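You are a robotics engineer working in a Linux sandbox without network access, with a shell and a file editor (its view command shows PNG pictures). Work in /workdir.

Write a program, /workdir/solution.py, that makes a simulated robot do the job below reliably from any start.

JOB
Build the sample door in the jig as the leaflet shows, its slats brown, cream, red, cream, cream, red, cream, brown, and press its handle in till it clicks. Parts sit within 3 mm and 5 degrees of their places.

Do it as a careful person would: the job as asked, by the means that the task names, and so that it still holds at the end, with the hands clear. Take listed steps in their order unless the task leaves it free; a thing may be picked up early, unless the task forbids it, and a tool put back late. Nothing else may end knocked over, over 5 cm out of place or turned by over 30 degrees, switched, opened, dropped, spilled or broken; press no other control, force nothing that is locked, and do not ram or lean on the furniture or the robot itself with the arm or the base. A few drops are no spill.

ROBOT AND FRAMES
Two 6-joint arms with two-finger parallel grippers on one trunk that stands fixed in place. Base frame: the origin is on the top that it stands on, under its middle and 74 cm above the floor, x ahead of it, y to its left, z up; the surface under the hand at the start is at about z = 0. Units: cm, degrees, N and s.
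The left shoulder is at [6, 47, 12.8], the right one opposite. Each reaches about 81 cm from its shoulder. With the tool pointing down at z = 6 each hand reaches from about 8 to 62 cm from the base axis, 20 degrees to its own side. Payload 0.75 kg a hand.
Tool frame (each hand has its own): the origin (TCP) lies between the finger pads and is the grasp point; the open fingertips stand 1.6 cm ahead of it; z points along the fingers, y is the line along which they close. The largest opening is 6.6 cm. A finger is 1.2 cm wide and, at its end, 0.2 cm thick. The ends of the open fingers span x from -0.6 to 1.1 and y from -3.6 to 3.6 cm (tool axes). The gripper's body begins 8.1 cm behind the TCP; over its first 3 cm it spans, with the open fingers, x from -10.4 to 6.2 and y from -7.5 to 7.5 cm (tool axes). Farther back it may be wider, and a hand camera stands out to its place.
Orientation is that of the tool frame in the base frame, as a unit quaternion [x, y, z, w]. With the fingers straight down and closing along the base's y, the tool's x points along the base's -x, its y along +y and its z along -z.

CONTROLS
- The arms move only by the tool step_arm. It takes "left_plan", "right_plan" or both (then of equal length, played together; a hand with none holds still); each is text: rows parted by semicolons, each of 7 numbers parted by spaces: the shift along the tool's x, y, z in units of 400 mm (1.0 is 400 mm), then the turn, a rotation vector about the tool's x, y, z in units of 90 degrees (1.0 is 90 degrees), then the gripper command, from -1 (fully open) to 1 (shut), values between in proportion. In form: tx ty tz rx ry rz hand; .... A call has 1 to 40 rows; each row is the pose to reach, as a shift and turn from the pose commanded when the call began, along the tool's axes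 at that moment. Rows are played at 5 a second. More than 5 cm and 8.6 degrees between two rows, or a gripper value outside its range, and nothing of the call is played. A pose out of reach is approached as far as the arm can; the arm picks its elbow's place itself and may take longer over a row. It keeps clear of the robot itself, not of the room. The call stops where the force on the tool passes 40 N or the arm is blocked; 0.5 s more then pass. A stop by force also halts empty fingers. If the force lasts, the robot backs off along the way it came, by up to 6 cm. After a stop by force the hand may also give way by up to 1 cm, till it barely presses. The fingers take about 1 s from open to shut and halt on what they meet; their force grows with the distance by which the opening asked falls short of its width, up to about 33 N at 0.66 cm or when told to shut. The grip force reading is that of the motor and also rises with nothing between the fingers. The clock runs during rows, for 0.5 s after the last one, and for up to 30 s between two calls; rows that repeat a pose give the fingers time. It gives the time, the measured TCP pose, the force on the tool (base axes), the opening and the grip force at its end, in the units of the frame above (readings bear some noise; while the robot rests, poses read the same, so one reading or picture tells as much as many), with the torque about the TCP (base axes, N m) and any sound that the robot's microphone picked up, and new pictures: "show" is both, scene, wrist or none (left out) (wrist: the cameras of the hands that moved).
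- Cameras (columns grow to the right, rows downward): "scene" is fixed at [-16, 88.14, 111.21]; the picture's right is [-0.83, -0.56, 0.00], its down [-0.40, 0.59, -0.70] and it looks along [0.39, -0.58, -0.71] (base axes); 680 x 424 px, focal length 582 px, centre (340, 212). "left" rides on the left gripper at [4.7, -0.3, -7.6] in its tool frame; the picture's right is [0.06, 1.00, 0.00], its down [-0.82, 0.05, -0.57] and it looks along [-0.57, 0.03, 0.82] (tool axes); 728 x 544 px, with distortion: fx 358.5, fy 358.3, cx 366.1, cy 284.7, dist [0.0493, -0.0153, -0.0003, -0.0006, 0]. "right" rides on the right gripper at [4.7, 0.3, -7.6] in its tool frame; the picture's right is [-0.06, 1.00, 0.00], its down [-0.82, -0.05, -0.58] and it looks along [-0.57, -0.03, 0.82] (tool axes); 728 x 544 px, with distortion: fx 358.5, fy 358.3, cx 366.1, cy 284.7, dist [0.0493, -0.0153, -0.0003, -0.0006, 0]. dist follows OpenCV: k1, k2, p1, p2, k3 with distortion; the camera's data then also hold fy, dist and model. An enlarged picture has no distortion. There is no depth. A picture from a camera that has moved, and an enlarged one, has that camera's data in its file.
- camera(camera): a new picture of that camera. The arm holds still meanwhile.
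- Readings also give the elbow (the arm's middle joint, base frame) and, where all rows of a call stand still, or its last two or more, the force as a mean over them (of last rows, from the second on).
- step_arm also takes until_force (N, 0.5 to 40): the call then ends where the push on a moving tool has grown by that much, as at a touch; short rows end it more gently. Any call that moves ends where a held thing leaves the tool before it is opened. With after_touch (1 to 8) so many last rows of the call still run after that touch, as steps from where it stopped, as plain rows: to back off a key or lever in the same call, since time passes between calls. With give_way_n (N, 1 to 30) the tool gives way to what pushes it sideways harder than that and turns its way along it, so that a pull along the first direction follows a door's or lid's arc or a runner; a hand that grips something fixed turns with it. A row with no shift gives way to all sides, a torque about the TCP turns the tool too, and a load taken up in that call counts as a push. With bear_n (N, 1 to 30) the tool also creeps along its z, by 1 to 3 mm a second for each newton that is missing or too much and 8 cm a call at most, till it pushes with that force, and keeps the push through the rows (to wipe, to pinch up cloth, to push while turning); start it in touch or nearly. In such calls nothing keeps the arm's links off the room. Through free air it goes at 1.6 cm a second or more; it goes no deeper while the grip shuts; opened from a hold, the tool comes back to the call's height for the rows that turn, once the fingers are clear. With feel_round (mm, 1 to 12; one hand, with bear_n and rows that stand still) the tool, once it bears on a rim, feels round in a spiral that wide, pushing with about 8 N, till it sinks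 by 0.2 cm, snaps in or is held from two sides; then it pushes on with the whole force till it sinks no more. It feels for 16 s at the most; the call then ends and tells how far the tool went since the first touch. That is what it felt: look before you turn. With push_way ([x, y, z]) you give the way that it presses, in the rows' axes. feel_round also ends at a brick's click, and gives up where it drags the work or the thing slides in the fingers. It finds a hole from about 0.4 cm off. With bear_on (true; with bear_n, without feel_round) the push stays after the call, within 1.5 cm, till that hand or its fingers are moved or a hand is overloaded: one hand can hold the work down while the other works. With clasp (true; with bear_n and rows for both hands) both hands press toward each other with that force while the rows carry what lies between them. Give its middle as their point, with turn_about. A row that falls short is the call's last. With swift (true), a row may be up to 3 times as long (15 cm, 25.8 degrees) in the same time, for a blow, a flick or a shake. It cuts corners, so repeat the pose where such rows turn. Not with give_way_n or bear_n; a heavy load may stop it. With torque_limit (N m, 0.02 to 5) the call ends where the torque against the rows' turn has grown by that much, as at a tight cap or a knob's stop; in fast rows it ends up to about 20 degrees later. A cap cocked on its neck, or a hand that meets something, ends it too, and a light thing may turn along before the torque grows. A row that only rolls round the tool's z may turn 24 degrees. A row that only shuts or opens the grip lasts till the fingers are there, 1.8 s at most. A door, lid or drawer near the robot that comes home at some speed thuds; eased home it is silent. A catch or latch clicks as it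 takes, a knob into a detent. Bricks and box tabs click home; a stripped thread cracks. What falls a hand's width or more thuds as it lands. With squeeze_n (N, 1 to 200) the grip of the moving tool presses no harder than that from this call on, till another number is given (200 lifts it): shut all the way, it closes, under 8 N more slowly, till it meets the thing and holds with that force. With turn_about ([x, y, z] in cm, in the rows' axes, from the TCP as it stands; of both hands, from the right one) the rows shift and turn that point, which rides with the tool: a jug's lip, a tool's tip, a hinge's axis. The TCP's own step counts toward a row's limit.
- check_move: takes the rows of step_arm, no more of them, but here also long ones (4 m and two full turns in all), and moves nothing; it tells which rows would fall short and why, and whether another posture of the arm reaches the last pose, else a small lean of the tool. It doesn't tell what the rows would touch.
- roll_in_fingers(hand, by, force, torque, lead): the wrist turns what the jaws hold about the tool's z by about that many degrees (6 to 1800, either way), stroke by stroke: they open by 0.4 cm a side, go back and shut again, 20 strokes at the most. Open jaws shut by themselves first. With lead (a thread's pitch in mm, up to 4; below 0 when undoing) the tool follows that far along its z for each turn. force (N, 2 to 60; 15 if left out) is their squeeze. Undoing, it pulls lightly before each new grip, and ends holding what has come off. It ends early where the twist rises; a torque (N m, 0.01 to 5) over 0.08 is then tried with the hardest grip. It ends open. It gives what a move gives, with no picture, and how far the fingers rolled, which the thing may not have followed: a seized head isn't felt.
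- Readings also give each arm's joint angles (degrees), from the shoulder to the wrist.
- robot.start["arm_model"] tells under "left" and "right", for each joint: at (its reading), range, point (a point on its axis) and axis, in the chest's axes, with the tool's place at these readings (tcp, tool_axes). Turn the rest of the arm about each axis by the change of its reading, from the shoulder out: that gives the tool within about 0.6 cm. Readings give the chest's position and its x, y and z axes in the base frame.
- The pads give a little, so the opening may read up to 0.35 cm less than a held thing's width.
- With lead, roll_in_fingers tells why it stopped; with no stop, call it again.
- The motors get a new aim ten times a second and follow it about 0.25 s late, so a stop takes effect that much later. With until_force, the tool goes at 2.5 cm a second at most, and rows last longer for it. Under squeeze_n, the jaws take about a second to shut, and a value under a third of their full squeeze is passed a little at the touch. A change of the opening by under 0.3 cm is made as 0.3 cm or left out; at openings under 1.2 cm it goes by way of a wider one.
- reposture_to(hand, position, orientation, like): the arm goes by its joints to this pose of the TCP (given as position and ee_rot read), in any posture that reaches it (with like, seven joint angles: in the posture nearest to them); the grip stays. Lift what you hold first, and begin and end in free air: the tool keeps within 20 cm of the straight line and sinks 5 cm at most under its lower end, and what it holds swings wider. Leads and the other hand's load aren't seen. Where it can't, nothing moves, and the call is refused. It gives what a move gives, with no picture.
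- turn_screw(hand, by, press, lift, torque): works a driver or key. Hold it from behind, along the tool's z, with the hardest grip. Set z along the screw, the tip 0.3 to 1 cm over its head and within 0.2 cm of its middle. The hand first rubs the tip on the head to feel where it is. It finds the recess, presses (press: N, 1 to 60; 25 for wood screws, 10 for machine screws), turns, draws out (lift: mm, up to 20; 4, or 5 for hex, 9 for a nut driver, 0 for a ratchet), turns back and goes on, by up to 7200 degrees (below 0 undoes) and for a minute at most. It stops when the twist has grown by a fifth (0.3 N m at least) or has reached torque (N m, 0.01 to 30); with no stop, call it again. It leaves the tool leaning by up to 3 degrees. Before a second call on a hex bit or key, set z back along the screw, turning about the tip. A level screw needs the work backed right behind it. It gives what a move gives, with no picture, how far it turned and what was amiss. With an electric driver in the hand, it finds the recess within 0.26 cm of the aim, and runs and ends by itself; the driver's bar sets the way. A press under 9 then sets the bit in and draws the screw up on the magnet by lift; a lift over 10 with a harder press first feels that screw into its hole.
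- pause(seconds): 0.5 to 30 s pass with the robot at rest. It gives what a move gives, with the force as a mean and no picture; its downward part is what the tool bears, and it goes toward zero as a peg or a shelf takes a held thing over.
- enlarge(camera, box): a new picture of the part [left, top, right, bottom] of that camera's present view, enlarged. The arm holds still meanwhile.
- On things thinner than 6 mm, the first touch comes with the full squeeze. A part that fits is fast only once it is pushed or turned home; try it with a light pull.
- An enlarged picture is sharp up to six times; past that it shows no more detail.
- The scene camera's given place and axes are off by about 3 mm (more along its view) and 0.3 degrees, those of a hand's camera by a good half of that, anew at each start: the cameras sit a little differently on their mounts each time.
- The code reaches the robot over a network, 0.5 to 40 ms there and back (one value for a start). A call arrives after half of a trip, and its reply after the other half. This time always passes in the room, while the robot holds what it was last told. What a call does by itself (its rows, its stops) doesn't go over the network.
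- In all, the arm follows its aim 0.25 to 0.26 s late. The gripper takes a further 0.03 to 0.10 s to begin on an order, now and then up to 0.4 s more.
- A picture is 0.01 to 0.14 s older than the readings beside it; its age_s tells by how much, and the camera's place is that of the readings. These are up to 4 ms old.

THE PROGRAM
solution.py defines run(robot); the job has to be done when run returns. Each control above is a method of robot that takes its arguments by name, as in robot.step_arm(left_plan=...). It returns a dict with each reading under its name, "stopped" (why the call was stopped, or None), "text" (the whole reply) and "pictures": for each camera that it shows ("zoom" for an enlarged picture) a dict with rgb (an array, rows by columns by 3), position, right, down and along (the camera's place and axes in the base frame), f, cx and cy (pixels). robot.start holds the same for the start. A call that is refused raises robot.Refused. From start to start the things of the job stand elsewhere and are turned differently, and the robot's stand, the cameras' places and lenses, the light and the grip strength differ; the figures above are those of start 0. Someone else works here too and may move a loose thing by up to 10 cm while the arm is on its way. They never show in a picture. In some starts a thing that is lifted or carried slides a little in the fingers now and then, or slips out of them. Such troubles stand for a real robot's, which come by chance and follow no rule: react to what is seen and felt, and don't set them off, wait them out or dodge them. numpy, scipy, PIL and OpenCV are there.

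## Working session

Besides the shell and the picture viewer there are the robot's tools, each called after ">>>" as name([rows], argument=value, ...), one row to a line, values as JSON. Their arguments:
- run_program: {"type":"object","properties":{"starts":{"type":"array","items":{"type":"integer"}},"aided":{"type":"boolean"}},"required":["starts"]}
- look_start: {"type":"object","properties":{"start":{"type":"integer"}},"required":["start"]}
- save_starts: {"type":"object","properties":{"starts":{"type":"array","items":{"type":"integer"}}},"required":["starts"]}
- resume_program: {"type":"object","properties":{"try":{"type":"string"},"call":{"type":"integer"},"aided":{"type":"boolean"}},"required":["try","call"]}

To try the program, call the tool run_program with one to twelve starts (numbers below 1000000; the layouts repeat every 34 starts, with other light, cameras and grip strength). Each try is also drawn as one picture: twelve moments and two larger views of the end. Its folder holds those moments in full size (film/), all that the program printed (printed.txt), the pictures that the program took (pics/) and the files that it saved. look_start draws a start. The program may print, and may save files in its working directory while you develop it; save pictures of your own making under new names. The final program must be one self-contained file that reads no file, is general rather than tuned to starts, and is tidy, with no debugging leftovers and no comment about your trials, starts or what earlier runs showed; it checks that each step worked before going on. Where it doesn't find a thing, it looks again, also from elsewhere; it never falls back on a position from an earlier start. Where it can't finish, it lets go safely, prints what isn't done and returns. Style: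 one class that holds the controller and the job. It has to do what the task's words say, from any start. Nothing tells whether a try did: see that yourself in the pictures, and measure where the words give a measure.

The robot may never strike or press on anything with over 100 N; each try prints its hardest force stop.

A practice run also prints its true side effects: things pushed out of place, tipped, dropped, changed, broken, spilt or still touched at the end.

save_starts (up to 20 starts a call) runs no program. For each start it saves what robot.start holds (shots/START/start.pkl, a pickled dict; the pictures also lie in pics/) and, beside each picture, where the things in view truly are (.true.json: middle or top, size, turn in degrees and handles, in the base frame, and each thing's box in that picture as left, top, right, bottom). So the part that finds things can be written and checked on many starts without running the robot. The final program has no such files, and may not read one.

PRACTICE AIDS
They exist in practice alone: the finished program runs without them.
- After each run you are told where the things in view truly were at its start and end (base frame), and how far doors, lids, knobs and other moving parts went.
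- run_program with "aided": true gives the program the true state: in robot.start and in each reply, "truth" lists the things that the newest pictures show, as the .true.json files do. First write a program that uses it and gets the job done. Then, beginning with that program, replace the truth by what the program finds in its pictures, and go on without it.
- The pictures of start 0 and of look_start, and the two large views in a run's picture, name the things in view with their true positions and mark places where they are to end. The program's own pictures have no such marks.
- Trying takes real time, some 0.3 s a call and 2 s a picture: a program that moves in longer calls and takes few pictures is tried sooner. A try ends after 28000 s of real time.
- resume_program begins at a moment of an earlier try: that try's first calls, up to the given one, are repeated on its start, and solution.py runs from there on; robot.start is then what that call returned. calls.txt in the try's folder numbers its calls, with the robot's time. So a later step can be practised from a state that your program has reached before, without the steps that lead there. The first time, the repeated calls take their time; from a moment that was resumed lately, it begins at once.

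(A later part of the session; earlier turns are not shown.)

```bash
cd /workdir; wc -l src/*; cat src/c_control.py
```

```text
   398 src/a_geometry.py
   365 src/b_vision.py
   401 src/c_control.py
   244 src/d_survey.py
   194 src/e_grasp.py
   264 src/f_take.py
   353 src/g_seat.py
  2219 total


# ---------------------------------------------------------------- the controller and the job

# What may be amiss in an arm, as standard deviations: its foot, its camera's mount, and for each joint an offset,
# a give under load and a wave. The first three numbers place both arms against the jig.
ARM_DOUBT = np.r_[0.25, 0.25, 0.2, 0.2, 0.2, 0.2, 0.17, 0.17, 0.2, 0.2, 0.2, 0.2,
                  1.5, 1.5, 1.5, 3, 3, 3, 0, 0.1, 0.1, 0.7, 0.7, 0.7, [0.25] * 12]
DOUBT = np.r_[2, 2, 4, ARM_DOUBT, ARM_DOUBT]
CAMERA_DOUBT = np.array([0.12, 0.12, 0.12, 0.15, 0.15, 0.15])
JOINT_WEIGHT = np.array([1.3, 1.2, 1.0, 0.5, 0.6, 0.35])
FRICTION, SAG = np.array([0.13, 0.6, 0.42, 0.17, 0.17, 0.15]), 0.14
BENCH = np.stack(np.meshgrid(np.arange(-6, 70, 3.0), np.arange(-60, 58, 3.0), 0, indexing="ij"), -1)[:, :, 0]
PARKED = {hand: np.array([0.0, -25, 105, 0, 100, 0]) for hand in HANDS}


class Setback(Exception):
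    """A step didn't work out; the job goes on from what is then seen."""


class Stuck(Exception):
    """The job can't go on."""


class DoorBuilder:
    def __init__(self, robot):
        self.robot, self.reading = robot, robot.start
        self.random = np.random.default_rng(1)
        self.errors, self.doubt = np.zeros(len(DOUBT)), np.diag(DOUBT ** 2)
        self.arms = {}
        for hand in HANDS:
            tool, lens = self.read_pose(hand), view_of(robot.start["pictures"][hand])
            self.arms[hand] = Record(aim=tool, adrift=True, goal=self.read_joints(hand), way=np.zeros(6),
                                     trim=np.zeros(6), opening=OPEN, held=None,
                                     mount=inverse(tool) @ lens.pose, lens=lens)
        self.jig, self.loose, self.built, self.confirmed, self.clicked = None, [], [], 0, False
        self.fixtures, self.unseen, self.surveyed = {}, np.ones(BENCH.shape[:2]), False
        self.disturbed, self.failed_grasps = False, []

    # ------------------------------------------------------------ where the arms truly are

    def read_pose(self, hand):
        return frame(self.reading[hand + "_position"], Rotation.from_quat(self.reading[hand + "_ee_rot"]).as_matrix().T)

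    def read_joints(self, hand):
        return joints_for(shoulder_of(hand), self.read_pose(hand))

    def width(self, hand):
        return self.reading[hand + "_grip_width"]

    def arm_errors(self, hand, errors=None):
        errors = self.errors if errors is None else errors
        first = 3 + len(ARM_DOUBT) * HANDS.index(hand)
        return errors[..., first:first + len(ARM_DOUBT)].reshape(errors.shape[:-1] + (-1, 6)).swapaxes(0, -2)

    def shoulder(self, hand, errors=None):
        x, y, angle = (self.errors if errors is None else errors)[..., :3].T
        common = shift(36 + x, y, 0) @ turn("z", angle) @ shift(-36, 0, 0)
        return common @ shoulder_of(hand) @ pose_of(self.arm_errors(hand, errors)[0])

    def bend(self, hand, read, errors=None):
        """By how much the joints truly differ from their readings."""
        offset, give, sine, cosine = self.arm_errors(hand, errors)[2:]
        return offset + give * gravity_load(read) + sine * np.sin(np.radians(read)) + cosine * np.cos(np.radians(read))

    def mount(self, hand, errors=None):
        return self.arms[hand].mount @ pose_of(self.arm_errors(hand, errors)[1])

    def camera_pose(self, hand, read, errors=None):
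        joints = read + self.bend(hand, read, errors)
        return link_poses(self.shoulder(hand, errors), joints)[2] @ self.mount(hand, errors)

    def joints(self, hand):
        read = self.read_joints(hand)
        return read + self.bend(hand, read)

    def tool(self, hand):
        return link_poses(self.shoulder(hand), self.joints(hand))[2]

    def solve(self, hand, tools):
        return joints_for(self.shoulder(hand), tools)

    def take_picture(self, hand, points=None):
        """A picture from a hand; with points, enlarged to just hold them."""
        if points is None:
            picture = self.robot.camera(camera=hand)["pictures"][hand]
        else:
            lens = self.arms[hand].lens
            pixels = project(lens, points, self.tool(hand) @ self.mount(hand)).clip(0, lens.size)
            half = lens.size * np.clip((np.ptp(pixels, axis=0) / lens.size).max() / 2, 0.12, 0.5)
            middle = ((pixels.min(0) + pixels.max(0)) / 2).clip(half, lens.size - half)
            window = np.rint(np.r_[middle - half, middle + half]).astype(int).tolist()
            picture = self.robot.enlarge(camera=hand, box=window)["pictures"]["zoom"]
        view = view_of(picture)
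        view.hand, view.read = hand, joints_for(shoulder_of(hand), view.pose @ inverse(self.arms[hand].mount))
        view.pose = self.camera_pose(hand, view.read)
        view.screens = self.screens(hand, view.pose)
        return view

    def screens(self, hand, camera):
        """The robot's own boxes, a little larger, as seen from a camera."""
        pad = np.array([[-1] * 3, [1] * 3])
        own, opening = self.arm_boxes(hand), self.width(hand) + (0.42 if self.arms[hand].held else 0)
        return ([(inverse(self.mount(hand)), finger_boxes(opening) + 0.06 * pad)]
                + [(inverse(camera) @ T, boxes + 0.2 * pad)
                   for T, boxes in own[:2] + self.arm_boxes(OTHER[hand]) + [(np.eye(4), FURNITURE)]])

    def camera_freedom(self, view, riders=()):
        """Puts a view where the arm's model has it, and gives the freedom that the model leaves it."""
        view.pose = self.camera_pose(view.hand, view.read)
        nudged = self.camera_pose(view.hand, view.read, self.errors + 0.01 * np.eye(len(DOUBT)))
        slope = step_of(inverse(view.pose) @ nudged).T / 0.01
        spread = slope @ self.doubt @ slope.T
        spread += np.diag(CAMERA_DOUBT ** 2 + 0.003 * np.diag(spread))
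        free = freedom([view, *riders], view.pose, np.linalg.cholesky(spread))
        free.slope = slope
        return free

    def learn(self, free):
        """Improves the arm's model by what a fit has found out about its camera."""
        spread = free.root @ free.root.T
        gain = self.doubt @ free.slope.T @ inverse(spread)
        self.errors = self.errors + gain @ free.step
        self.doubt = self.doubt - gain @ (spread - free.left) @ gain.T

    # ------------------------------------------------------------ keeping clear

    def arm_boxes(self, hand, joints=None, opening=None):
        upper, fore, tool = link_poses(self.shoulder(hand), self.joints(hand) if joints is None else joints)
        fingers = finger_boxes(self.width(hand) if opening is None else opening)
        return [(upper, UPPER_ARM_BOXES), (fore, FOREARM_BOXES), (tool, HAND_BOXES), (tool, fingers)]

    def fixed(self):
        return [self.jig, *self.fixtures.values(), *self.built]

    def things(self):
        return self.fixed() + self.loose

    def room(self, without=()):
        """Everything that stands in the arms' way, as pairs of a pose and boxes."""
        pairs = [(np.eye(4), TABLE), (np.eye(4), FURNITURE)]
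        leaflet = self.fixtures.get("leaflet")
        if leaflet:
            wall = box((leaflet.pose[0, 3] + 19, 150), 150, (0, 150))
            pairs += [(leaflet.pose, box(22, (0, 15), (0, 30))), (np.eye(4), wall)]
        else:
            pairs += [(np.eye(4), UNSEEN_BACK)]
        pairs += [(self.jig.pose, JIG_HULL)] if self.jig else [(np.eye(4), box(70, 40, (0, 8)))]
        things = self.loose + self.built + [thing for thing in self.fixtures.values() if thing is not leaflet]
        return pairs + [(thing.pose, thing.shape.bounds) for thing in things if not among(thing, without)]

    def other_arm(self, hand):
        other = OTHER[hand]
        held = self.arms[other].held
        return self.arm_boxes(other) + ([(self.tool(other) @ held.grasp, held.shape.bounds)] if held else [])

    def gap_meter(self, hand, pairs, opening=None, held=None):
        """A function that gives, for rows of joint angles, how far the arm and its load stay from the boxes."""
        packed, shoulder = solids(pairs), self.shoulder(hand)
        tool = [ARM_SPHERES[2], finger_spheres(self.width(hand) if opening is None else opening)]
        if held is not None:
            tool.append(np.c_[carry(held.grasp, held.shape.spheres[:, :3]), held.shape.spheres[:, 3]])
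        spheres = ARM_SPHERES[:2] + [np.vstack(tool)]
        radii = np.concatenate([s[:, 3] for s in spheres])

        def gaps(joints):
            links = link_poses(shoulder, np.reshape(joints, (-1, 6)))
            return gap_to(packed, np.concatenate([carry(T, s[:, :3]) for T, s in zip(links, spheres)], 1), radii)
        return gaps

    def gap_to_other(self, hand, joints=None):
        """How near an arm and its load come to the other arm, now or in these rows of joint angles."""
        gaps = self.gap_meter(hand, self.other_arm(hand), held=self.arms[hand].held)
        return gaps(self.joints(hand) if joints is None else joints).min()

    def find_path(self, hand, goal, tries=150):
        """Corners of a way in joint angles that keeps clear of everything, or None."""
        start, held = self.joints(hand), self.arms[hand].held
        meter = self.gap_meter(hand, self.room() + self.other_arm(hand), held=held)
        ends = np.array([start, goal])

        def gaps(joints):
            own = np.minimum(own_gap(joints), load_gap(joints, held) if held else np.inf)
            return np.minimum(meter(joints), own + 1.5)

        def cost(a, b):
            return length((a - b) * JOINT_WEIGHT)

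        def clear(a, b):
            rows = np.linspace(a, b, 2 + int(cost(a, b) / 2.5))
            need = np.minimum(3.0, (end_gaps - 0.15 + 0.12 * cost(rows[:, None], ends)).min(1))
            return all((gaps(rows[k::4]) >= need[k::4]).all() for k in range(min(4, len(rows))))

        end_gaps = gaps(ends)
        if clear(start, goal):
            return [start, goal]
        trees, found = [[[start]], [[goal]]], []
        for attempt in range(tries):
            side = attempt % 2
            branch = trees[side][int(len(trees[side]) * self.random.random() ** 3)]
            node = branch[-1] + (ends[1 - side] - branch[-1]) * self.random.uniform(0, 0.6)
            node = np.clip(node + self.random.normal(0, 1, 6) * self.random.uniform(4, 20) / JOINT_WEIGHT
                           - (0, 8, 0, 0, 0, 0), *JOINT_RANGE)
            if gaps(node)[0] < 3 or not clear(branch[-1], node):
                continue
            trees[side].append(branch + [node])
            for twig in sorted(trees[1 - side], key=lambda twig: cost(twig[-1], node) + 15 * len(twig))[:2]:
                if clear(node, twig[-1]):
                    found.append((branch + [node] + twig[::-1])[::1 - 2 * side])
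                    break
            if len(found) >= 4:
                break
        if not found:
            return None
        way = min(found, key=lambda way: sum(cost(a, b) + 8 for a, b in itertools.pairwise(way)))
        for k in list(range(len(way) - 2, 0, -1)):
            if clear(way[k - 1], way[k + 1]):
                del way[k]
        for k, share in itertools.product(range(1, len(way) - 1), (0.5, 0.3)):
            node = way[k] + share * ((way[k - 1] + way[k + 1]) / 2 - way[k])
            if clear(way[k - 1], node) and clear(node, way[k + 1]):
                way[k] = node
        return way

    # ------------------------------------------------------------ moving

    def send(self, hand, aims):
        """Plays these aims as rows, with more rows where they lie far apart. True if nothing cut it short."""
        arm, rows = self.arms[hand], []
        for before, after in itertools.pairwise([arm.aim, *aims]):
            far, angle = apart(before, after)
            count = 1 + int(max(far / 4.8, angle / 8.2))
            rows += list(between(before, after, np.arange(1, count + 1) / count))
        while rows:
            steps = step_of(inverse(arm.aim) @ np.array(rows[:40]))
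            count = np.argmax(np.r_[length(steps[:, 3:]), 180] > 150)
            numbers = np.c_[steps[:count] / ([40] * 3 + [90] * 3), np.full(count, 1 - 2 * arm.opening / OPEN)]
            plan = ";".join(" ".join(f"{number:.6f}" for number in row) for row in numbers)
            self.reading = self.robot.step_arm(**{hand + "_plan": plan})
            arm.aim, rows = rows[count - 1], rows[count:]
            self.clicked |= any(sound in str(self.reading.get("heard")) for sound in ("snap", "click"))
            if self.reading["stopped"] or "out of reach" in self.reading["text"]:
                arm.aim, arm.goal, arm.adrift = self.read_pose(hand), self.read_joints(hand), True
                return False
        return True

    def anchor(self, hand):
        """Gives the arm an aim that is known exactly, which it isn't at the start or after a stop."""
        arm, aim = self.arms[hand], shift(0, 0, 0.5) @ self.read_pose(hand)
        try:
            self.reading = self.robot.reposture_to(hand=hand, position=aim[:3, 3].tolist(),
                                                   orientation=Rotation.from_matrix(aim[:3, :3]).as_quat().tolist(),
                                                   like=list(self.reading[hand + "_joint angles"]))
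        except self.robot.Refused:
            return
        arm.aim, arm.goal, arm.adrift = aim, self.read_joints(hand), bool(self.reading["stopped"])

    def play(self, hand, joints):
        """Takes the arm through rows of true joint angles, with its aim ahead by what friction and weight take."""
        arm = self.arms[hand]
        read = joints - self.bend(hand, joints - self.bend(hand, joints))
        aims = read + arm.trim - SAG * gravity_load(read)
        for row, aim in zip(read, aims):
            arm.way, arm.goal = np.clip(arm.way + (row - arm.goal) / 0.06, -1, 1), row
            aim += FRICTION * arm.way
        return self.send(hand, link_poses(shoulder_of(hand), aims)[2])

    def glide(self, hand, tools, pace=1.5):
        """Moves the tool on straight lines through these poses, by about pace cm a row."""
        rows, here = [], link_poses(self.shoulder(hand), self.arms[hand].goal + self.bend(hand, self.arms[hand].goal))[2]
        for before, after in itertools.pairwise([here, *tools]):
            far, angle = apart(before, after)
            count = int(np.ceil(max(far, angle / 4, 0.01) / pace))
            rows += list(between(before, after, np.arange(1, count + 1) / count))
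        joints = self.solve(hand, np.array(rows))
        if slack(joints).min() < -2.5:
            raise Setback(f"the {hand} arm can't follow this line")
        if not self.arms[OTHER[hand]].held and self.gap_to_other(hand, joints) < min(1.2, self.gap_to_other(hand) - 0.1):
            self.step_aside(OTHER[hand])
        return self.play(hand, joints)

    def step_aside(self, hand):
        way = self.find_path(hand, PARKED[hand], 400)
        if way is None:
            raise Setback(f"the {hand} arm can't get out of the way")
        self.follow(hand, way)

    def settle(self, hand, tool, within=0.12, tries=5):
        """Nudges the joints till the tool is at this pose or meets something; gives the distance that is left.

        The wrist moves in jerks, so the big joints make up for it.
        """
        arm, trim = self.arms[hand], self.arms[hand].trim
        for attempt in range(tries + 1):
            now, wanted = self.tool(hand), tool.copy()
            far, angle = apart(now, tool)
            if unit(now[:3, 3] - tool[:3, 3]) @ self.reading[hand + "_force"] > 12:
                arm.trim = trim
                self.glide(hand, [now])
                break
            if attempt == tries or (far < within and angle < 0.55):
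                break
            if angle < 0.45:
                wanted[:3, :3] = now[:3, :3]
            error = np.clip(self.solve(hand, wanted) - self.joints(hand), -1.5, 1.5)
            error[3:] *= abs(error[3:]) > 0.17
            way = np.where(abs(error) > 0.04, np.sign(error), arm.way)
            nudge = error * (1 if attempt < 2 else 0.75) + 0.85 * FRICTION * (way - arm.way)
            aim = joints_for(shoulder_of(hand), arm.aim) + nudge
            arm.way, arm.goal = way, self.read_joints(hand) + error
            arm.trim = np.clip(aim - arm.goal + SAG * gravity_load(arm.goal) - FRICTION * way, -1.5, 1.5)
            if not self.play(hand, (arm.goal + self.bend(hand, arm.goal))[None]):
                return np.inf
        return far

    def grip(self, hand, opening):
        arm = self.arms[hand]
        arm.opening = min(opening, OPEN)
        self.send(hand, [arm.aim])
        for _ in range(3):
            before = self.width(hand)
            if abs(before - arm.opening) < 0.2:
                break
            self.send(hand, [arm.aim])
            if abs(self.width(hand) - before) < 0.03:
                break

    def follow(self, hand, way):
        """Goes along the corners of a way, easing into and out of each."""
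        if self.arms[hand].adrift:
            self.anchor(hand)
        rows = []
        for a, b in itertools.pairwise(way):
            fine = np.linspace(a, b, 30)
            far, angle = apart(*(link_poses(np.eye(4), part)[2] for part in (fine[:-1], fine[1:])))
            effort = np.max([far / 4.2, angle / 7.6, np.full(29, abs(b - a).max() / 29 / 9)], 0) + 1e-6
            effort = np.r_[0, np.cumsum(effort)]
            strides = np.minimum(np.arange(1, np.ceil(effort[-1]) + 3), 2.5)
            strides = np.minimum(strides, strides[::-1])
            shares = np.interp(np.cumsum(strides) / strides.sum(), effort / effort[-1], np.linspace(0, 1, 30))
            rows += list(a + np.outer(shares, b - a))
        self.arms[hand].trim = np.zeros(6)
        if not self.play(hand, np.array(rows)):
            raise Setback(f"the {hand} arm was stopped on its way")

    def go(self, hand, goal, then=()):
        """Moves an arm to these joint angles; the other makes way for that, and for the rows that then follow."""
        other = OTHER[hand]
        crowded = self.gap_to_other(hand, np.vstack([goal, *then])) < (0.3 if self.arms[other].held else 2)
        way = None if crowded else self.find_path(hand, goal)
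        if way is None and not self.arms[other].held:
            with suppress(Setback):
                self.step_aside(other)
        if way is None and self.gap_to_other(hand, goal) > 0.3:
            way = self.find_path(hand, goal, 500)
        if way is None:
            raise Setback(f"no free way for the {hand} arm")
        self.follow(hand, way)

    # ------------------------------------------------------------ looking

    def viewpoint(self, hand, points, toward, distance, leeway=15.0, avoid=(), glass=(), without=()):
        """Joint angles at which a hand's camera sees the points, from about this direction and distance, or None.

        The boxes in avoid are kept clear of and looked past; those in glass and the things in without are only kept clear of.
        """
        count, middle = 1500, points.mean(0)
        back = unit(unit(np.array(toward, float)) + self.random.normal(0, np.radians(leeway), (count, 3)))
        far = distance * self.random.uniform(0.85, 1.3, count)
        right = unit(np.cross(back, self.random.normal(size=(count, 3))))
        cameras = shift(*(middle + back * far[:, None]).T)
        cameras[:, :3, :3] = np.stack([right, np.cross(right, back), -back], -1)
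        cameras = cameras @ turn("x", -self.random.uniform(5, 28, count))
        mount = self.mount(hand)
        joints = self.solve(hand, cameras @ inverse(mount))
        cost = (np.degrees(np.arccos(np.clip(back @ unit(np.array(toward, float)), -1, 1))) / leeway
                + 3 * abs(far / distance - 1) + length((joints - self.joints(hand)) * JOINT_WEIGHT) / 60)
        lens = self.arms[hand].lens
        pixels = project(lens, points, cameras)
        fingers = solids([(inverse(mount), finger_boxes(self.width(hand)))])
        chosen = np.nonzero(slack(joints) > 3)[0]
        local = carry(inverse(cameras[chosen]), points)
        seen = in_picture(lens, pixels[chosen], 15) & ~hidden(fingers, local.reshape(-1, 3), np.zeros(3)).reshape(local.shape[:2])
        cost[chosen] += 8 * (1 - seen.mean(1))
        gaps = self.gap_meter(hand, self.room() + [*avoid, *glass], held=self.arms[hand].held)
        blockers, best = solids(self.room(without)[1:] + list(avoid)), (np.inf, None)
        for k in chosen[np.argsort(cost[chosen])][:120]:
            if cost[k] < best[0] and gaps(joints[k])[0] > 2.5:
                best = min(best, (cost[k] + 8 * hidden(blockers, points, cameras[k, :3, 3]).mean(), k))
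        if best[1] is None and leeway < 45:
            return self.viewpoint(hand, points, toward, 1.05 * distance, leeway + 12, avoid, glass, without)
        return None if best[1] is None else joints[best[1]]

    def sight_jig(self, view):
        """Fits the jig in a view and learns from it where that arm truly is."""
        free = self.camera_freedom(view)
        fit_edges([view], [self.jig], self.things()[1:], [free])
        good = self.jig.shown > 50 and self.jig.found > 0.75
        if good:
            self.learn(free)
        return good
```

```bash
cd /workdir; cat src/g_seat.py
```

```text
    # ------------------------------------------------------------ seating a part

    def place_for(self, step):
        kind = STEPS[step][0]
        if kind == "stile":
            return self.jig.pose @ turn("z", 180 * step) @ shift(POCKET_MIDDLE, 0, POCKET_FLOOR + 12) @ turn("y", -90)
        below = DECK + sum(2 * SHAPES[kind].half[2] for kind, _ in STEPS[2:step])
        return self.jig.pose @ shift(0, 0, below + (HANDLE_RISE if kind == "handle" else SHAPES[kind].half[2]))

    def door_axes(self, position):
        return frame(position, self.jig.pose[:3, :3].T)

    def door_play(self, scale=1.0):
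        """Puts the stiles and the upper bars in their places for a fit; gives them, the jig and the play they have."""
        parts, freedoms = self.built[:2] + self.built[2:][-2:], []
        for part in parts:
            part.pose = part.place
            if part.kind == "stile":
                about, play = (*part.place[:2, 3], POCKET_FLOOR), [0.03, 0.04, 0.05, 0.4 * scale, 0.4 * scale, 1]
            else:
                about, play = part.place[:3, 3], [0.1 * scale, 0.12 * scale, 0.03, 1, 0.1, 0.5]
            freedoms.append(freedom([part], self.door_axes(about), play))
        return [self.jig, *parts], freedoms

    def mouth(self, part, place):
        """The frame in the middle of the opening that takes a part, as it was last seen."""
        if part.kind == "stile":
            return frame((*place[:2, 3], POCKET_TOP), [-place[:3, 2], np.cross(place[:3, 2], [0, 0, 1]), [0, 0, 1]])
        if part.kind == "handle":
            middle, along = carry(self.built[-1].pose, [(0, 0, 1.5)])[0], self.built[-1].pose[:3, 0]
        else:
            ends = [carry(stile.pose, [(12 * np.sign(stile.pose[2, 0]), 0, 1.2)])[0] for stile in self.built[:2]]
            middle, along = np.mean(ends, 0), ends[0] - ends[1]
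        along = unit(along * (1, 1, 0)) * np.sign(along @ self.jig.pose[:3, 0])
        return frame(middle, [along, np.cross([0, 0, 1], along), [0, 0, 1]])

    def watch(self, part, seating, points):
        """Brings the held part over its place, and the other hand to where its camera sees these points."""
        hand, watcher = seating.hand, OTHER[seating.hand]
        side, rows = np.array([0, SIDE[watcher], 0]), [0, len(seating.joints) // 2, -1]
        toward, distance = 0.7 * side + (0, 0, 0.75), 26
        if part.kind == "stile":
            toward, distance = side + (0, 0, 0.8), 24
        elif part.kind == "handle":
            toward, distance = 0.7 * side + (-0.35, 0, 0.6), 20
        avoid = [pair for joints in seating.joints[rows] for pair in self.arm_boxes(hand, joints, seating.grasp.width)]
        swept = [(pose, part.shape.bounds) for pose in seating.route[rows]]
        joints = self.viewpoint(watcher, points, toward, distance, avoid=avoid, glass=swept, without=self.built + [self.jig])
        if joints is None:
            raise Setback(f"there is no view of the {part.kind}'s place")
        self.arms[watcher].opening = OPEN
        with suppress(Setback):
            self.go(watcher, joints)
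        self.go(hand, self.solve(hand, seating.route[0] @ inverse(part.grasp)))
        if abs(self.joints(watcher) - joints).max() > 4:
            self.go(watcher, joints)

    def sight_at_door(self, hand, points, leeway):
        pose = self.sight_held(hand, leeway, self.take_picture(OTHER[hand], points), *self.door_play())
        if pose is None:
            raise Setback(f"the {self.arms[hand].held.kind} isn't made out over the door")
        return pose

    def carry_through(self, hand, poses, pace=0.25):
        """Takes the held part through these poses; False if the arm was stopped."""
        return self.glide(hand, np.array(poses) @ inverse(self.arms[hand].held.grasp), pace)

    def thread(self, part, seating):
        """Works the held part into its opening and sees that it is in.

        The fits are closer than the arms can aim. So the part comes in tilted, one corner first: that corner slides
        over the rim till it drops in and is caught by the far wall, which then guides the rest.
        """
        hand, way = seating.hand, ENTRIES.get(part.kind, ENTRIES["rail"])
        mouth = self.mouth(part, seating.place)
        upright = frame((0, 0, 0), (inverse(mouth) @ seating.place)[:3, :3].round().T)
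        foot = shift(0, 0, abs(upright[2, :3]) @ -part.shape.bounds[0]) @ upright
        points = carry(mouth, way.sights)
        self.watch(part, seating, points)
        window = carry(mouth, corners(way.window))

        def poses(keys):
            along, across, up, pitch, roll = np.array(keys, float).T
            return (self.mouth(part, seating.place) @ shift(along, across, up) @ shift(*way.corner, 0) @ turn("y", pitch)
                    @ turn("x", -roll) @ shift(*-np.array(way.corner), 0) @ foot)

        for attempt in range(4):
            self.sight_at_door(hand, window, 1.0)
            hover = poses([way.keys[0]])[0]
            self.carry_through(hand, [shift(0, 0, 0.8) @ hover, hover], 0.7)
            self.settle(hand, hover @ inverse(part.grasp))
            self.sight_at_door(hand, window, 0.3)
            self.carry_through(hand, poses(np.array(way.keys[1:]) * (1, 1 + 0.25 * attempt, 1, 1, 1)))
            pose = inverse(self.mouth(part, seating.place)) @ self.sight_at_door(hand, window, 0.6)
            ends = carry(pose @ inverse(foot), [(way.corner[0], 0, 0), (-way.corner[0], 0, 0)])
            self.trace("thread", attempt, ends.ravel(), step_of(pose @ inverse(foot))[3:])
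            if ends[:, 2].max() < -way.depth and abs(ends[:, 1]).max() < 0.3:
                return
            self.glide(hand, [shift(0, 0, 1.6 - way.keys[-1][2]) @ self.tool(hand)], 0.5)
        raise Setback(f"the {part.kind} doesn't go in")

    def seat(self, part, seating):
        """Threads the held part in, lets it down and lets go of it.

        The lowest rail has to slide the last bit by itself and jams if it tilts, so the fingers leave it briskly and
        with hardly any play.
        """
        hand, arm = seating.hand, self.arms[seating.hand]
        self.clicked, lowest = False, len(self.built) == 2
        self.thread(part, seating)
        if part.kind == "stile":
            foot = self.mouth(part, seating.place) @ shift(0, 0, POCKET_FLOOR - POCKET_TOP)
            self.carry_through(hand, [foot @ shift(out, 0, up) @ turn("y", -lean) @ inverse(foot) @ seating.place
                                      for out, up, lean in ((0.25, 3.2, 3), (0.25, 1.2, 3), (0.05, 0.6, 1), (0, 0, 0))], 0.4)
        elif part.kind != "handle":
            self.carry_through(hand, seating.route[-1:], 0.8)
        self.grip(hand, part.hold.width + (0.06 if lowest else 1.6 if part.kind == "stile" else 0.6))
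        part.pose = part.place = seating.place
        part.hand, arm.held = hand, None
        self.built.append(part)
        free, away = self.retreat(part, self.tool(hand))
        self.glide(hand, [free], 3.6 if lowest else 0.9)
        arm.opening = OPEN
        self.glide(hand, [free, away])

    def sight_built(self, view, guesses):
        """Finds the newest part of the door in a view; gives how far its two ends stand over their places, or None."""
        part, fits = self.built.pop(), []
        for guess in guesses:
            bodies, freedoms = self.door_play()
            seen = Record(shape=part.shape, pose=guess)
            play = [0.06, 0.15, 0.5, 0.5, 0.5, 1] if part.kind == "stile" else [0.05, 0.13, 0.5, 1.5, 2.5, 0.6]
            free = freedom([seen], self.door_axes(guess[:3, 3]), play)
            others = [other for other in self.things() if not among(other, bodies)]
            fit_edges([view], [seen, *bodies], others, [free, self.camera_freedom(view), *freedoms])
            ends = carry(seen.pose, part.shape.bounds * (1, 0, 0)) - carry(part.place, part.shape.bounds * (1, 0, 0))
            if seen.shown >= 10 and seen.found > 0.72 and ends[:, 2].min() > -0.4:
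                fits.append(Record(merit=seen.found - 0.05 * (ends[:, 2].max() > 0.3), pose=seen.pose, camera=view.pose,
                                   heights=ends[:, 2]))
                if fits[-1].merit > 0.85:
                    break
        self.door_play()
        self.built.append(part)
        if not fits:
            return None
        best = max(fits, key=lambda fit: fit.merit)
        part.pose, view.pose = best.pose, best.camera
        return best.heights

    def hangs(self, part):
        """The poses in which a part may have come to rest on its way down, lowest first."""
        about = self.door_axes(part.place[:3, 3])
        if part.kind in ("stile", "handle"):
            return [shift(0, 0, rise) @ part.place for rise in np.arange(0, 6 if part.kind == "stile" else 1, 0.9)]
        return [shift(0, 0, rise + abs(tilt) / 7.2) @ about @ turn("y", tilt) @ inverse(about) @ part.place
                for rise in np.arange(0, DOOR_TOP + 2.5 - about[2, 3], 1.3) for tilt in (0, 8, -8, 16, -16)]

    def press(self, part, point, travel):
        """Presses down on a point of a built part with shut fingers, till it clicks or stands firm."""
        touch = self.touching(part, point, np.outer([3.5, 1, -travel, -travel - 2.5], (0, 0, 1)))
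        if touch is None:
            raise Setback(f"no hand gets at the {part.kind} to press it")
        (hand, tool, joints), force = touch, 33 if part.kind == "handle" else 18
        self.arms[hand].opening = OPEN
        self.go(hand, joints[0], joints)
        view, on_part = self.take_picture(hand), inverse(part.pose) @ tool
        if self.sight_built(view, [part.pose]) is not None:
            tool = self.camera_pose(hand, view.read) @ inverse(view.pose) @ part.pose @ on_part
        self.poise(hand, tool)
        resting, self.clicked = self.reading[hand + "_force"][2], False
        for down in np.arange(0, travel + 7, 0.5):
            went = self.glide(hand, [shift(0, 0, -down) @ tool], 0.25)
            push, sunk = abs(self.reading[hand + "_force"][2] - resting), tool[2, 3] - self.tool(hand)[2, 3]
            self.trace("press", down, push, sunk, self.clicked)
            if self.clicked or not went or push > force or sunk > travel + 1.2:
                break
        self.glide(hand, [shift(0, 0, 3.5) @ tool], 0.8)

    def confirm(self):
        """Sees that the newest part sits in its place, and presses it down where it stands high or has to click."""
        part = self.built[-1]
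        hand, presses, misses = part.hand, 0, 0
        heights = self.sight_built(self.take_picture(hand), [part.place])
        if heights is not None and heights.max() > 0.22 and part.kind != "handle":
            heights = None
        while presses < 5:
            if heights is not None:
                if heights.max() < (0.35 if presses else 0.22) and (self.clicked or part.kind != "handle"):
                    part.pose, self.confirmed = part.place, len(self.built)
                    return
                top = part.pose[:3, 3] + (0, 0, abs(part.place[2, :3]) @ part.shape.half)
                if part.kind not in ("stile", "handle"):
                    top += part.pose[:3, 0] * np.clip(10 * (heights[1] - heights[0]), -4.5, 4.5)
                self.press(part, top, max(top[2] - part.place[2, 3] - abs(part.place[2, :3]) @ part.shape.half, 0))
                presses += 1
            points = carry(part.pose, corners(part.shape.bounds + [[-1], [1]]))
            view = self.look_from(hand, points, (-1, 0.5 * SIDE[hand], 0.6), 26, without=self.built + [self.jig])
            heights = view and self.sight_built(view, self.hangs(part))
            if heights is None:
                hand, misses = OTHER[hand], misses + 1
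            if misses >= 4:
                self.forget(self.built.pop(), part.place[:3, 3], 14)
                raise Setback(f"the {part.kind} isn't in the door")
        raise Stuck(f"the {part.kind} doesn't go home")

    def sight_leans(self, views):
        """Fits the door and its jig in these views; gives how far each stile's top is off its place, in the jig's axes."""
        bodies, freedoms = self.door_play(2.5)
        others = [other for other in self.things() if not among(other, bodies)]
        if views:
            fit_edges(views, bodies, others, [*map(self.camera_freedom, views), *freedoms])
        if not views or self.jig.shown < 40 or min(body.found for body in bodies[:3]) < 0.6:
            raise Setback("the door isn't made out in its jig")
        offs = [(stile.pose - stile.place) @ (11 * stile.place[2, 0], 0, 0, 1) for stile in self.built[:2]]
        return (np.array(offs) @ self.jig.pose)[:, :2]

    def straighten(self, number, lean):
        """Takes a leaning stile by its top and sets it upright, which takes the bars along."""
        stile, hand, opening = self.built[number], HANDS[number], 4.0
        tools = np.array([stile.place @ grasp.pose for grasp in grasps_for("stile")
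                          if grasp.side == 2 and grasp.spot * stile.place[2, 0] > 7])
        joints = self.solve(hand, tools @ shift(0, 0, -np.array([7, 3, 0]))[:, None])
        gaps = self.gap_meter(hand, self.room([stile]), opening)(joints).reshape(3, -1).min(0)
        merit = np.minimum(slack(joints).min(0), 20) + 10 * tools[:, 2, 0] - 100 * (gaps < 0.5)
        if merit.max() < 12:
            raise Setback("no hand gets at the leaning stile")
        self.go(hand, joints[0, merit.argmax()], joints[:, merit.argmax()])
        views = [self.take_picture(hand), self.take_picture(OTHER[hand])]
        self.sight_leans(views)
        tool = self.camera_pose(hand, views[0].read) @ inverse(views[0].pose) @ tools[merit.argmax()]
        self.arms[hand].opening = opening
        try:
            if not self.glide(hand, [tool @ shift(0, 0, -4), tool], 0.9) or self.settle(hand, tool) > 0.4:
                raise Setback(f"the {hand} hand doesn't get to the leaning stile")
            self.grip(hand, 0)
            across = self.sight_leans([self.take_picture(eye) for eye in HANDS])[number, 1]
            self.trace("straighten", lean, across, self.tool(hand)[:3, 3])
            self.settle(hand, shift(*self.jig.pose[:3, :2] @ (-0.9 * lean[0], -0.9 * across)) @ self.tool(hand), 0.05)
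            self.trace("moved", self.tool(hand)[:3, 3])
        finally:
            self.grip(hand, opening)
            self.glide(hand, [tool @ shift(0, 0, -7)])

    def square(self):
        """Measures how upright the stiles stand, since the jig leaves them and the bars some play, and sets them right."""
        points = carry(self.jig.pose, corners(box(12, 2, (3, DOOR_TOP))))
        for attempt in range(6):
            try:
                views = [self.look_from(hand, points, (-1, 0.7 * SIDE[hand], 0.7), 33, without=self.built + [self.jig])
                         for hand in HANDS]
                leans = self.sight_leans([view for view in views if view])
                self.trace("leans", leans.ravel())
                worst = length(leans).argmax()
                if length(leans[worst]) < 0.16 + 0.01 * attempt:
                    print(f"The tops of the stiles are within {10 * length(leans[worst]):.1f} mm of their places.")
                    return
                self.straighten(worst, leans[worst])
            except Setback as trouble:
                print(f"Squaring the door: {trouble}.")
        raise Stuck("the door isn't seen to stand upright")

    # ------------------------------------------------------------ the job

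    def advance(self):
        """Does the next thing that the next part needs: picking it up, handing it over, seating it or checking it."""
        step, hand = len(self.built), self.holder()
        if self.confirmed < step:
            return self.confirm()
        place = self.place_for(step)
        if hand is None and not self.surveyed:
            self.search_bench(lambda: not self.missing(), 14)
            self.surveyed = True
        if hand is None:
            return self.make_room() or self.take(*STEPS[step], place)
        part = self.arms[hand].held
        self.sight_held(hand, 1.0)
        if (part.kind, part.stuff) != STEPS[step]:
            return self.put_down(hand)
        grasp = self.true_grasp(part)
        seatings = self.good_seatings(hand, part, place, [grasp])
        if seatings:
            return self.seat(part, seatings[0])
        plan = self.plan_handover(hand, part, grasp, place) or self.plan_relay(hand, part, grasp, place)
        return self.hand_over(hand, *plan) if plan else self.put_down(hand)

    def withdraw(self, hand):
        """Backs a hand out of a tight spot by the straight line that leaves it the most room."""
        arm, tool = self.arms[hand], self.tool(hand)
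        gaps = self.gap_meter(hand, self.room() + self.other_arm(hand), held=arm.held)
        if gaps(self.joints(hand))[0] > 2:
            return
        up, back, options = np.array([0, 0, 1.0]), -tool[:3, 2], []
        for way in [up] if arm.held else [back, unit(back + up)]:
            for far in (2, 4, 6):
                joints = self.solve(hand, shift(*np.outer(way, np.linspace(0.5, far, 8))) @ tool)
                if slack(joints).min() > 0:
                    options.append((np.minimum(gaps(joints), 2.5).sum() + (way is back), shift(*way * far) @ tool))
        if options:
            if arm.adrift:
                self.anchor(hand)
            self.glide(hand, [max(options, key=lambda option: option[0])[1]], 0.8)

    def recover(self):
        """After a setback: notes a part that has left the hand, and gets both hands into free air."""
        hand = self.holder()
        if hand:
            self.grip(hand, 0)
            part = self.arms[hand].held
            if self.width(hand) < part.hold.width - 0.45:
                self.arms[hand].held = None
                self.forget(part, self.tool(hand)[:3, 3], 14)
        for hand in sorted(HANDS, key=lambda hand: self.arms[hand].held is not None):
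            self.withdraw(hand)

    def finish(self):
        """Lays down what is still held and takes both hands away from the door."""
        for hand in HANDS:
            with suppress(Setback):
                self.withdraw(hand)
                if self.arms[hand].held:
                    self.put_down(hand)
            with suppress(Setback):
                self.go(hand, PARKED[hand])

    def build(self):
        tries = Counter()
        try:
            self.survey()
            while self.confirmed < len(STEPS):
                tries[self.confirmed] += 1
                if tries[self.confirmed] > 45:
                    raise Stuck(f"the {STEPS[self.confirmed][0]} can't be brought into its place")
                try:
                    self.advance()
                except (Setback, self.robot.Refused) as trouble:
                    print(f"Part {self.confirmed + 1}: {trouble}.")
                    tries[self.confirmed] += 2
                    with suppress(Setback):
                        self.recover()
            print("The door is built and its handle has clicked in.")
            self.square()
        except (Setback, Stuck) as trouble:
            left = ", ".join(f"{stuff} {kind}" for kind, stuff in STEPS[self.confirmed:])
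            print(f"Not done: {trouble}." + (f" Not in place: {left}." if left else ""))
        self.finish()

    def trace(self, *args):
        pass


def run(robot):
    DoorBuilder(robot).build()
```

```bash
cd /workdir; cat src/d_survey.py
```

```text
    # ------------------------------------------------------------ finding things

    def look_from(self, hand, points, toward, distance, leeway=15.0, zoom=False, without=()):
        """Takes a hand's camera to where it sees the points and gives its view, or None where it can't get there."""
        joints = self.viewpoint(hand, points, toward, distance, leeway, without=without)
        if joints is None:
            return None
        if not self.arms[hand].held:
            self.arms[hand].opening = OPEN
        try:
            self.go(hand, joints)
        except Setback:
            return None
        return self.take_picture(hand, points if zoom else None)

    def find_jig(self):
        """Looks over the middle of the bench till the jig shows, then from many sides to learn how the arms truly stand."""
        for attempt in range(16):
            hand = HANDS[attempt % 2]
            middle = np.array([34, 4 * SIDE[hand], 0]) + self.random.normal(0, attempt, 3) * (0.7, 1.5, 0)
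            view = self.look_from(hand, middle + corners(box(9, 20, 0)), (-0.45, 0.3 * SIDE[hand], 1), 40)
            if view is None:
                continue
            prepare_search(view, [])
            for jig in sorted(search(view, "jig", np.eye(4), self.random), key=lambda jig: -jig.rank)[:3]:
                self.jig = jig
                if jig.score > 0.4 and jig.share > 0.6 and self.sight_jig(view):
                    break
                self.jig = None
            if self.jig:
                break
        else:
            raise Setback("the jig isn't to be seen")
        self.jig.pose = self.jig.pose @ turn("z", 180 * (self.jig.pose[1, 0] < 0))
        points = carry(self.jig.pose, corners(box(12, 2, POCKET_TOP))[1::2])
        sides = [(-0.3, 0.5, 1), (-1, 0.5, 1), (0.2, 1, 1), (-0.5, 1, 0.5), (-1, 0.2, 0.5)]
        for hand in (hand, OTHER[hand]):
            good = 0
            for side in 3 * sides:
                view = self.look_from(hand, points, np.multiply(side, (1, SIDE[hand], 1)), 25, without=[self.jig])
                good += bool(view and self.sight_jig(view))
                if good == len(sides):
                    break
            if good < 3:
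                raise Setback(f"the {hand} camera can't make out the jig")
        self.jig.pose = shoulder_of(hand) @ pose_of(self.arm_errors(hand)[0]) @ inverse(self.shoulder(hand)) @ self.jig.pose
        self.errors[:3] = 0

    def find_leaflet(self):
        """Finds the leaflet, which stands within the arms' reach, and with it the wall behind."""
        for attempt in range(8):
            hand = HANDS[attempt % 4 == 3]
            middle = np.array([self.jig.pose[0, 3] + 18, 28 * SIDE[hand] + self.random.normal(0, 3 * attempt), 6])
            view = self.look_from(hand, middle + corners(box(4, 24, 6)), (-1, 0.1 * SIDE[hand], 0.9), 48)
            if view is None:
                continue
            prepare_search(view, [self.jig])
            for leaflet in sorted(search(view, "leaflet", RESTS["leaflet"][0], self.random), key=lambda s: -s.rank)[:4]:
                standing = freedom([leaflet], shift(*leaflet.pose[:3, 3]), [0.5, 1, 0, 0, 1, 2])
                fit_edges([view], [leaflet], [], [self.camera_freedom(view), standing])
                if leaflet.score > 0.35 and leaflet.share > 0.45 and leaflet.found > 0.5 and leaflet.pose[0, 1] > 0:
                    self.fixtures["leaflet"] = leaflet
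                    return

    def known(self):
        """How many parts of each kind and stuff are built in, held or known on the bench."""
        held = [arm.held for arm in self.arms.values() if arm.held]
        return Counter((part.kind, part.stuff) for part in self.built + self.loose + held)

    def missing(self):
        return Counter(STEPS) - self.known()

    def surplus(self):
        """The loose parts of which there seem to be more than the door needs, so that some must be mistaken."""
        return [part for part in self.loose if (part.kind, part.stuff) in self.known() - Counter(STEPS)]

    def recheck(self, view, part):
        """A known part as a prepared view bears it out."""
        return polish(view, part.kind, inverse(footing(part.pose)) @ part.pose, footing(part.pose)[None], self.random)[0]

    def possible(self, part):
        """Whether a part in this pose stays out of the bench and of what is fixed on it."""
        packed = solids([(np.eye(4), TABLE)] + [(thing.pose, thing.shape.boxes) for thing in self.fixed()])
        return gap_to(packed, carry(part.pose, part.shape.spheres[:, :3]), np.zeros(1)) > 0.25

    def notice(self, view):
        """Brings what is known of the bench up to date with a view."""
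        prepare_search(view, self.fixed())
        kinds = {kind for kind, _ in STEPS[len(self.built):]} | ({"stand"} - set(self.fixtures))
        sightings, kept = [sighting for kind in sorted(kinds) for sighting in search(view, kind, RESTS[kind][0], self.random)], []
        for sighting in sorted(sightings, key=lambda sighting: -sighting.rank):
            if sighting.score > 0.5 and sighting.share > 0.45 and covered(view, sighting, kept) < 0.3:
                kept.append(sighting)
        for part in self.loose:
            again = self.recheck(view, part)
            if again.share > 0.75 and covered(view, part, [other for other in self.loose if other is not part]) < 0.2:
                part.rank = min(part.rank, again.rank + 0.2)
        self.loose = [part for part in self.loose if part.rank > 0.75]
        for sighting in kept:
            rivals = [part for part in self.loose if overlap(view, sighting, part) > 0.4]
            if sighting.kind == "stand":
                if sighting.rank > 1:
                    self.fixtures["stand"] = sighting
            elif sighting.rank > max([0.75] + [np.inf if part.examined else part.rank for part in rivals]):
                self.loose = [part for part in self.loose if not among(part, rivals)] + [sighting]
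        near = length(BENCH - view.pose[:3, 3]) < 55
        self.unseen *= 1 - 0.85 * cv2.blur((look_up(view, BENCH)[1] & near).astype(float), (3, 3)) ** 2

    def strays(self, view):
        """Sightings of missing parts in any posture that they may have fallen into, best first."""
        prepare_search(view, self.fixed(), LEDGES)
        known, missing, found = [part for part in self.loose if self.recheck(view, part).score > 0.6], self.missing(), []
        for kind in sorted({kind for kind, _ in missing}):
            for rest, (rise, tilt) in itertools.product(RESTS[kind], POSTURES):
                rest = shift(0, 0, rise + SHAPES[kind].half[0] * np.sin(np.radians(tilt))) @ turn("y", tilt) @ rest
                found += [stray for stray in search(view, kind, rest, self.random, 8)
                          if (kind, stray.stuff) in missing and stray.score > 0.45 and stray.rank > 0.65
                          and covered(view, stray, known) < 0.5 and self.possible(stray)]
        return sorted(found, key=lambda stray: -stray.rank)

    def tell_rail(self, part, views):
        """Settles by close views which kind a rail is and on which side its slot lies; True if it was mistaken."""
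        if part.kind not in ("rail", "slotted rail"):
            return False
        turned = part.pose @ turn("x", 180)
        top, bottom = ([shows_slot(view, pose) for view in views] for pose in (part.pose, turned))
        if any(top) and part.kind == "rail":
            part.kind = "slotted rail"
        elif any(bottom) and not any(top):
            part.kind, part.pose = "slotted rail", turned
        elif part.kind == "slotted rail" and False in top and not any(top):
            part.kind, part.pose = "rail" if False in bottom or ("rail", "oak") in self.missing() else part.kind, turned
        else:
            return False
        part.shape, part.inspected, part.examined = SHAPES[part.kind], True, True
        return True

    def locate(self, strays, views):
        """Fits each guess at a stray part freely in all the views, also turned over; gives the best fit, or None."""
        fits, others = [], self.things()
        for stray in strays:
            free = freedom([stray], stray.pose, [1, 1, 1, 10, 7, 7])
            fit_edges(views, [stray], others, [free, *map(self.camera_freedom, views)])
            for over in (0, 180) if stray.shape.hollow else (0,):
                pose = stray.pose @ turn("x", over)
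                scores, _, shares = np.hstack([outline_score(view, stray.shape, [stray.stuff], pose[None]) for view in views])
                score = scores @ shares / (shares.sum() + 0.01)
                self.trace("locate", stray.kind, stray.rank, over, stray.shown, stray.found, score, shares, pose[:3, 3], pose[2, :3])
                if stray.shown > 30 and stray.found > 0.6 and score > 0.45 and self.possible(stray):
                    fits.append(Record(merit=stray.found + 2 * score, stray=stray, poses=[pose, *(view.pose for view in views)]))
        if not fits:
            return None
        best = max(fits, key=lambda fit: fit.merit)
        stray = best.stray
        for thing, pose in zip((stray, *views), best.poses):
            thing.pose = pose
        self.tell_rail(stray, views)
        for rest in RESTS[stray.kind]:
            for level in footing(stray.pose) @ turn("z", np.array([0, 180]))[:, None] @ rest @ stray.shape.flips:
                far, angle = apart(level, stray.pose)
                stray.pose = next(iter(level[(far < 0.4) & (angle < 4)]), stray.pose)
        return stray

    def examine(self, strays, view):
        """Makes sure of a stray part, and of how it lies, from both its sides; strays are the guesses from a first view."""
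        guess, views = strays[0], [Record(**vars(view))]
        points, side = carry(guess.pose, corners(guess.shape.bounds)), footing(guess.pose)[:3, 1]
        self.loose.append(guess)
        for sign in (1, -1):
            looks = (self.look_from(hand, points, sign * side + (0, 0, 1.3), 26, 12, without=[guess])
                     for hand in HANDS[::1 if guess.pose[1, 3] > 0 else -1])
            views += itertools.islice(filter(None, looks), 1)
        self.loose.pop()
        for other in views[1:]:
            prepare_search(other, self.fixed(), LEDGES)
        stray = self.locate(strays, views) if len(views) > 1 else None
        if stray:
            stray.rank, stray.inspected, stray.examined = 1.3, True, True
            self.loose = [part for part in self.loose if min(overlap(other, stray, part) for other in views) < 0.5] + [stray]

    def hunt(self, view):
        """Looks in a view for the missing parts, however they lie, and examines the two likeliest spots."""
        strays = self.strays(view)
        for _ in range(2):
            rivals = [stray for stray in strays if overlap(view, stray, strays[0]) > 0.5]
            if rivals:
                self.examine(rivals[:6], view)
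            strays = [stray for stray in strays if not among(stray, rivals) and (stray.kind, stray.stuff) in self.missing()]

    def search_bench(self, done, looks):
        """Looks where the bench has been seen least, till done() holds; tells whether it does."""
        for _ in range(looks):
            if done():
                break
            doubtful = [part for part in self.surplus() if not part.inspected]
            if doubtful:
                self.inspect(min(doubtful, key=lambda part: part.rank))
                continue
            open_bench = gap_to(solids(self.room(self.loose)[1:]), BENCH[:, :, None] + (0, 0, 1), np.zeros(1)) > 0.5
            wanted = cv2.GaussianBlur(self.unseen * open_bench, (0, 0), 2.5) * open_bench
            spot = BENCH[np.unravel_index(wanted.argmax(), wanted.shape)]
            hand = HANDS[int(spot[1] + self.random.normal(0, 4) < 0)]
            hand = OTHER[hand] if self.arms[hand].held else hand
            patch = length(BENCH - spot) < 13
            toward = unit(np.array([20, 25 * SIDE[hand], 70]) - spot)
            view = self.look_from(hand, BENCH[patch & open_bench][::2], toward, 35, without=self.loose)
            self.unseen[patch] *= 0.6
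            if view:
                self.sight_jig(view)
                view.pose = self.camera_pose(hand, view.read)
                if self.disturbed:
                    self.hunt(view)
                self.notice(view)
        return done()

    def inspect(self, part):
        """Looks at a part from its side, which also shows whether a groove lies there."""
        spot, points = part.pose[:3, 3], carry(part.pose, corners(part.shape.bounds))
        part.inspected, hand = True, HANDS[int(spot[1] < 0)]
        side = unit(np.cross(part.pose[:3, 0], [0, 0, 1]))
        side *= np.sign(side @ (shoulder_of(hand)[:3, 3] - spot))
        for hand, sign in itertools.product((hand, OTHER[hand]), (1, -1)):
            view = self.look_from(hand, points, sign * side + (0, 0, 1.1), 28, 10, without=[part])
            if view is None:
                continue
            known, part.rank = list(self.loose), 0.76
            self.notice(view)
            fresh = [other for other in self.loose if not among(other, known) and length(other.pose[:3, 3] - spot) < 9]
            slant = abs(unit(view.pose[:3, 3] - spot) @ side)
            for other in fresh:
                same = (other.kind, other.stuff) == (part.kind, part.stuff)
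                sideways = other.shape.hollow and abs(other.pose[2, 2]) < 0.7
                other.inspected = (same or other.share > 0.7) and (slant > 0.35 or not sideways)
            if not among(part, self.loose):
                break
        if not any(length(other.pose[:3, 3] - spot) < 9 and other.kind == part.kind for other in self.loose):
            self.forget(part, spot, 9)

    def survey(self):
        self.find_jig()
        self.find_leaflet()
        self.search_bench(lambda: not self.missing() and "stand" in self.fixtures, 24)
        self.surveyed = True
```

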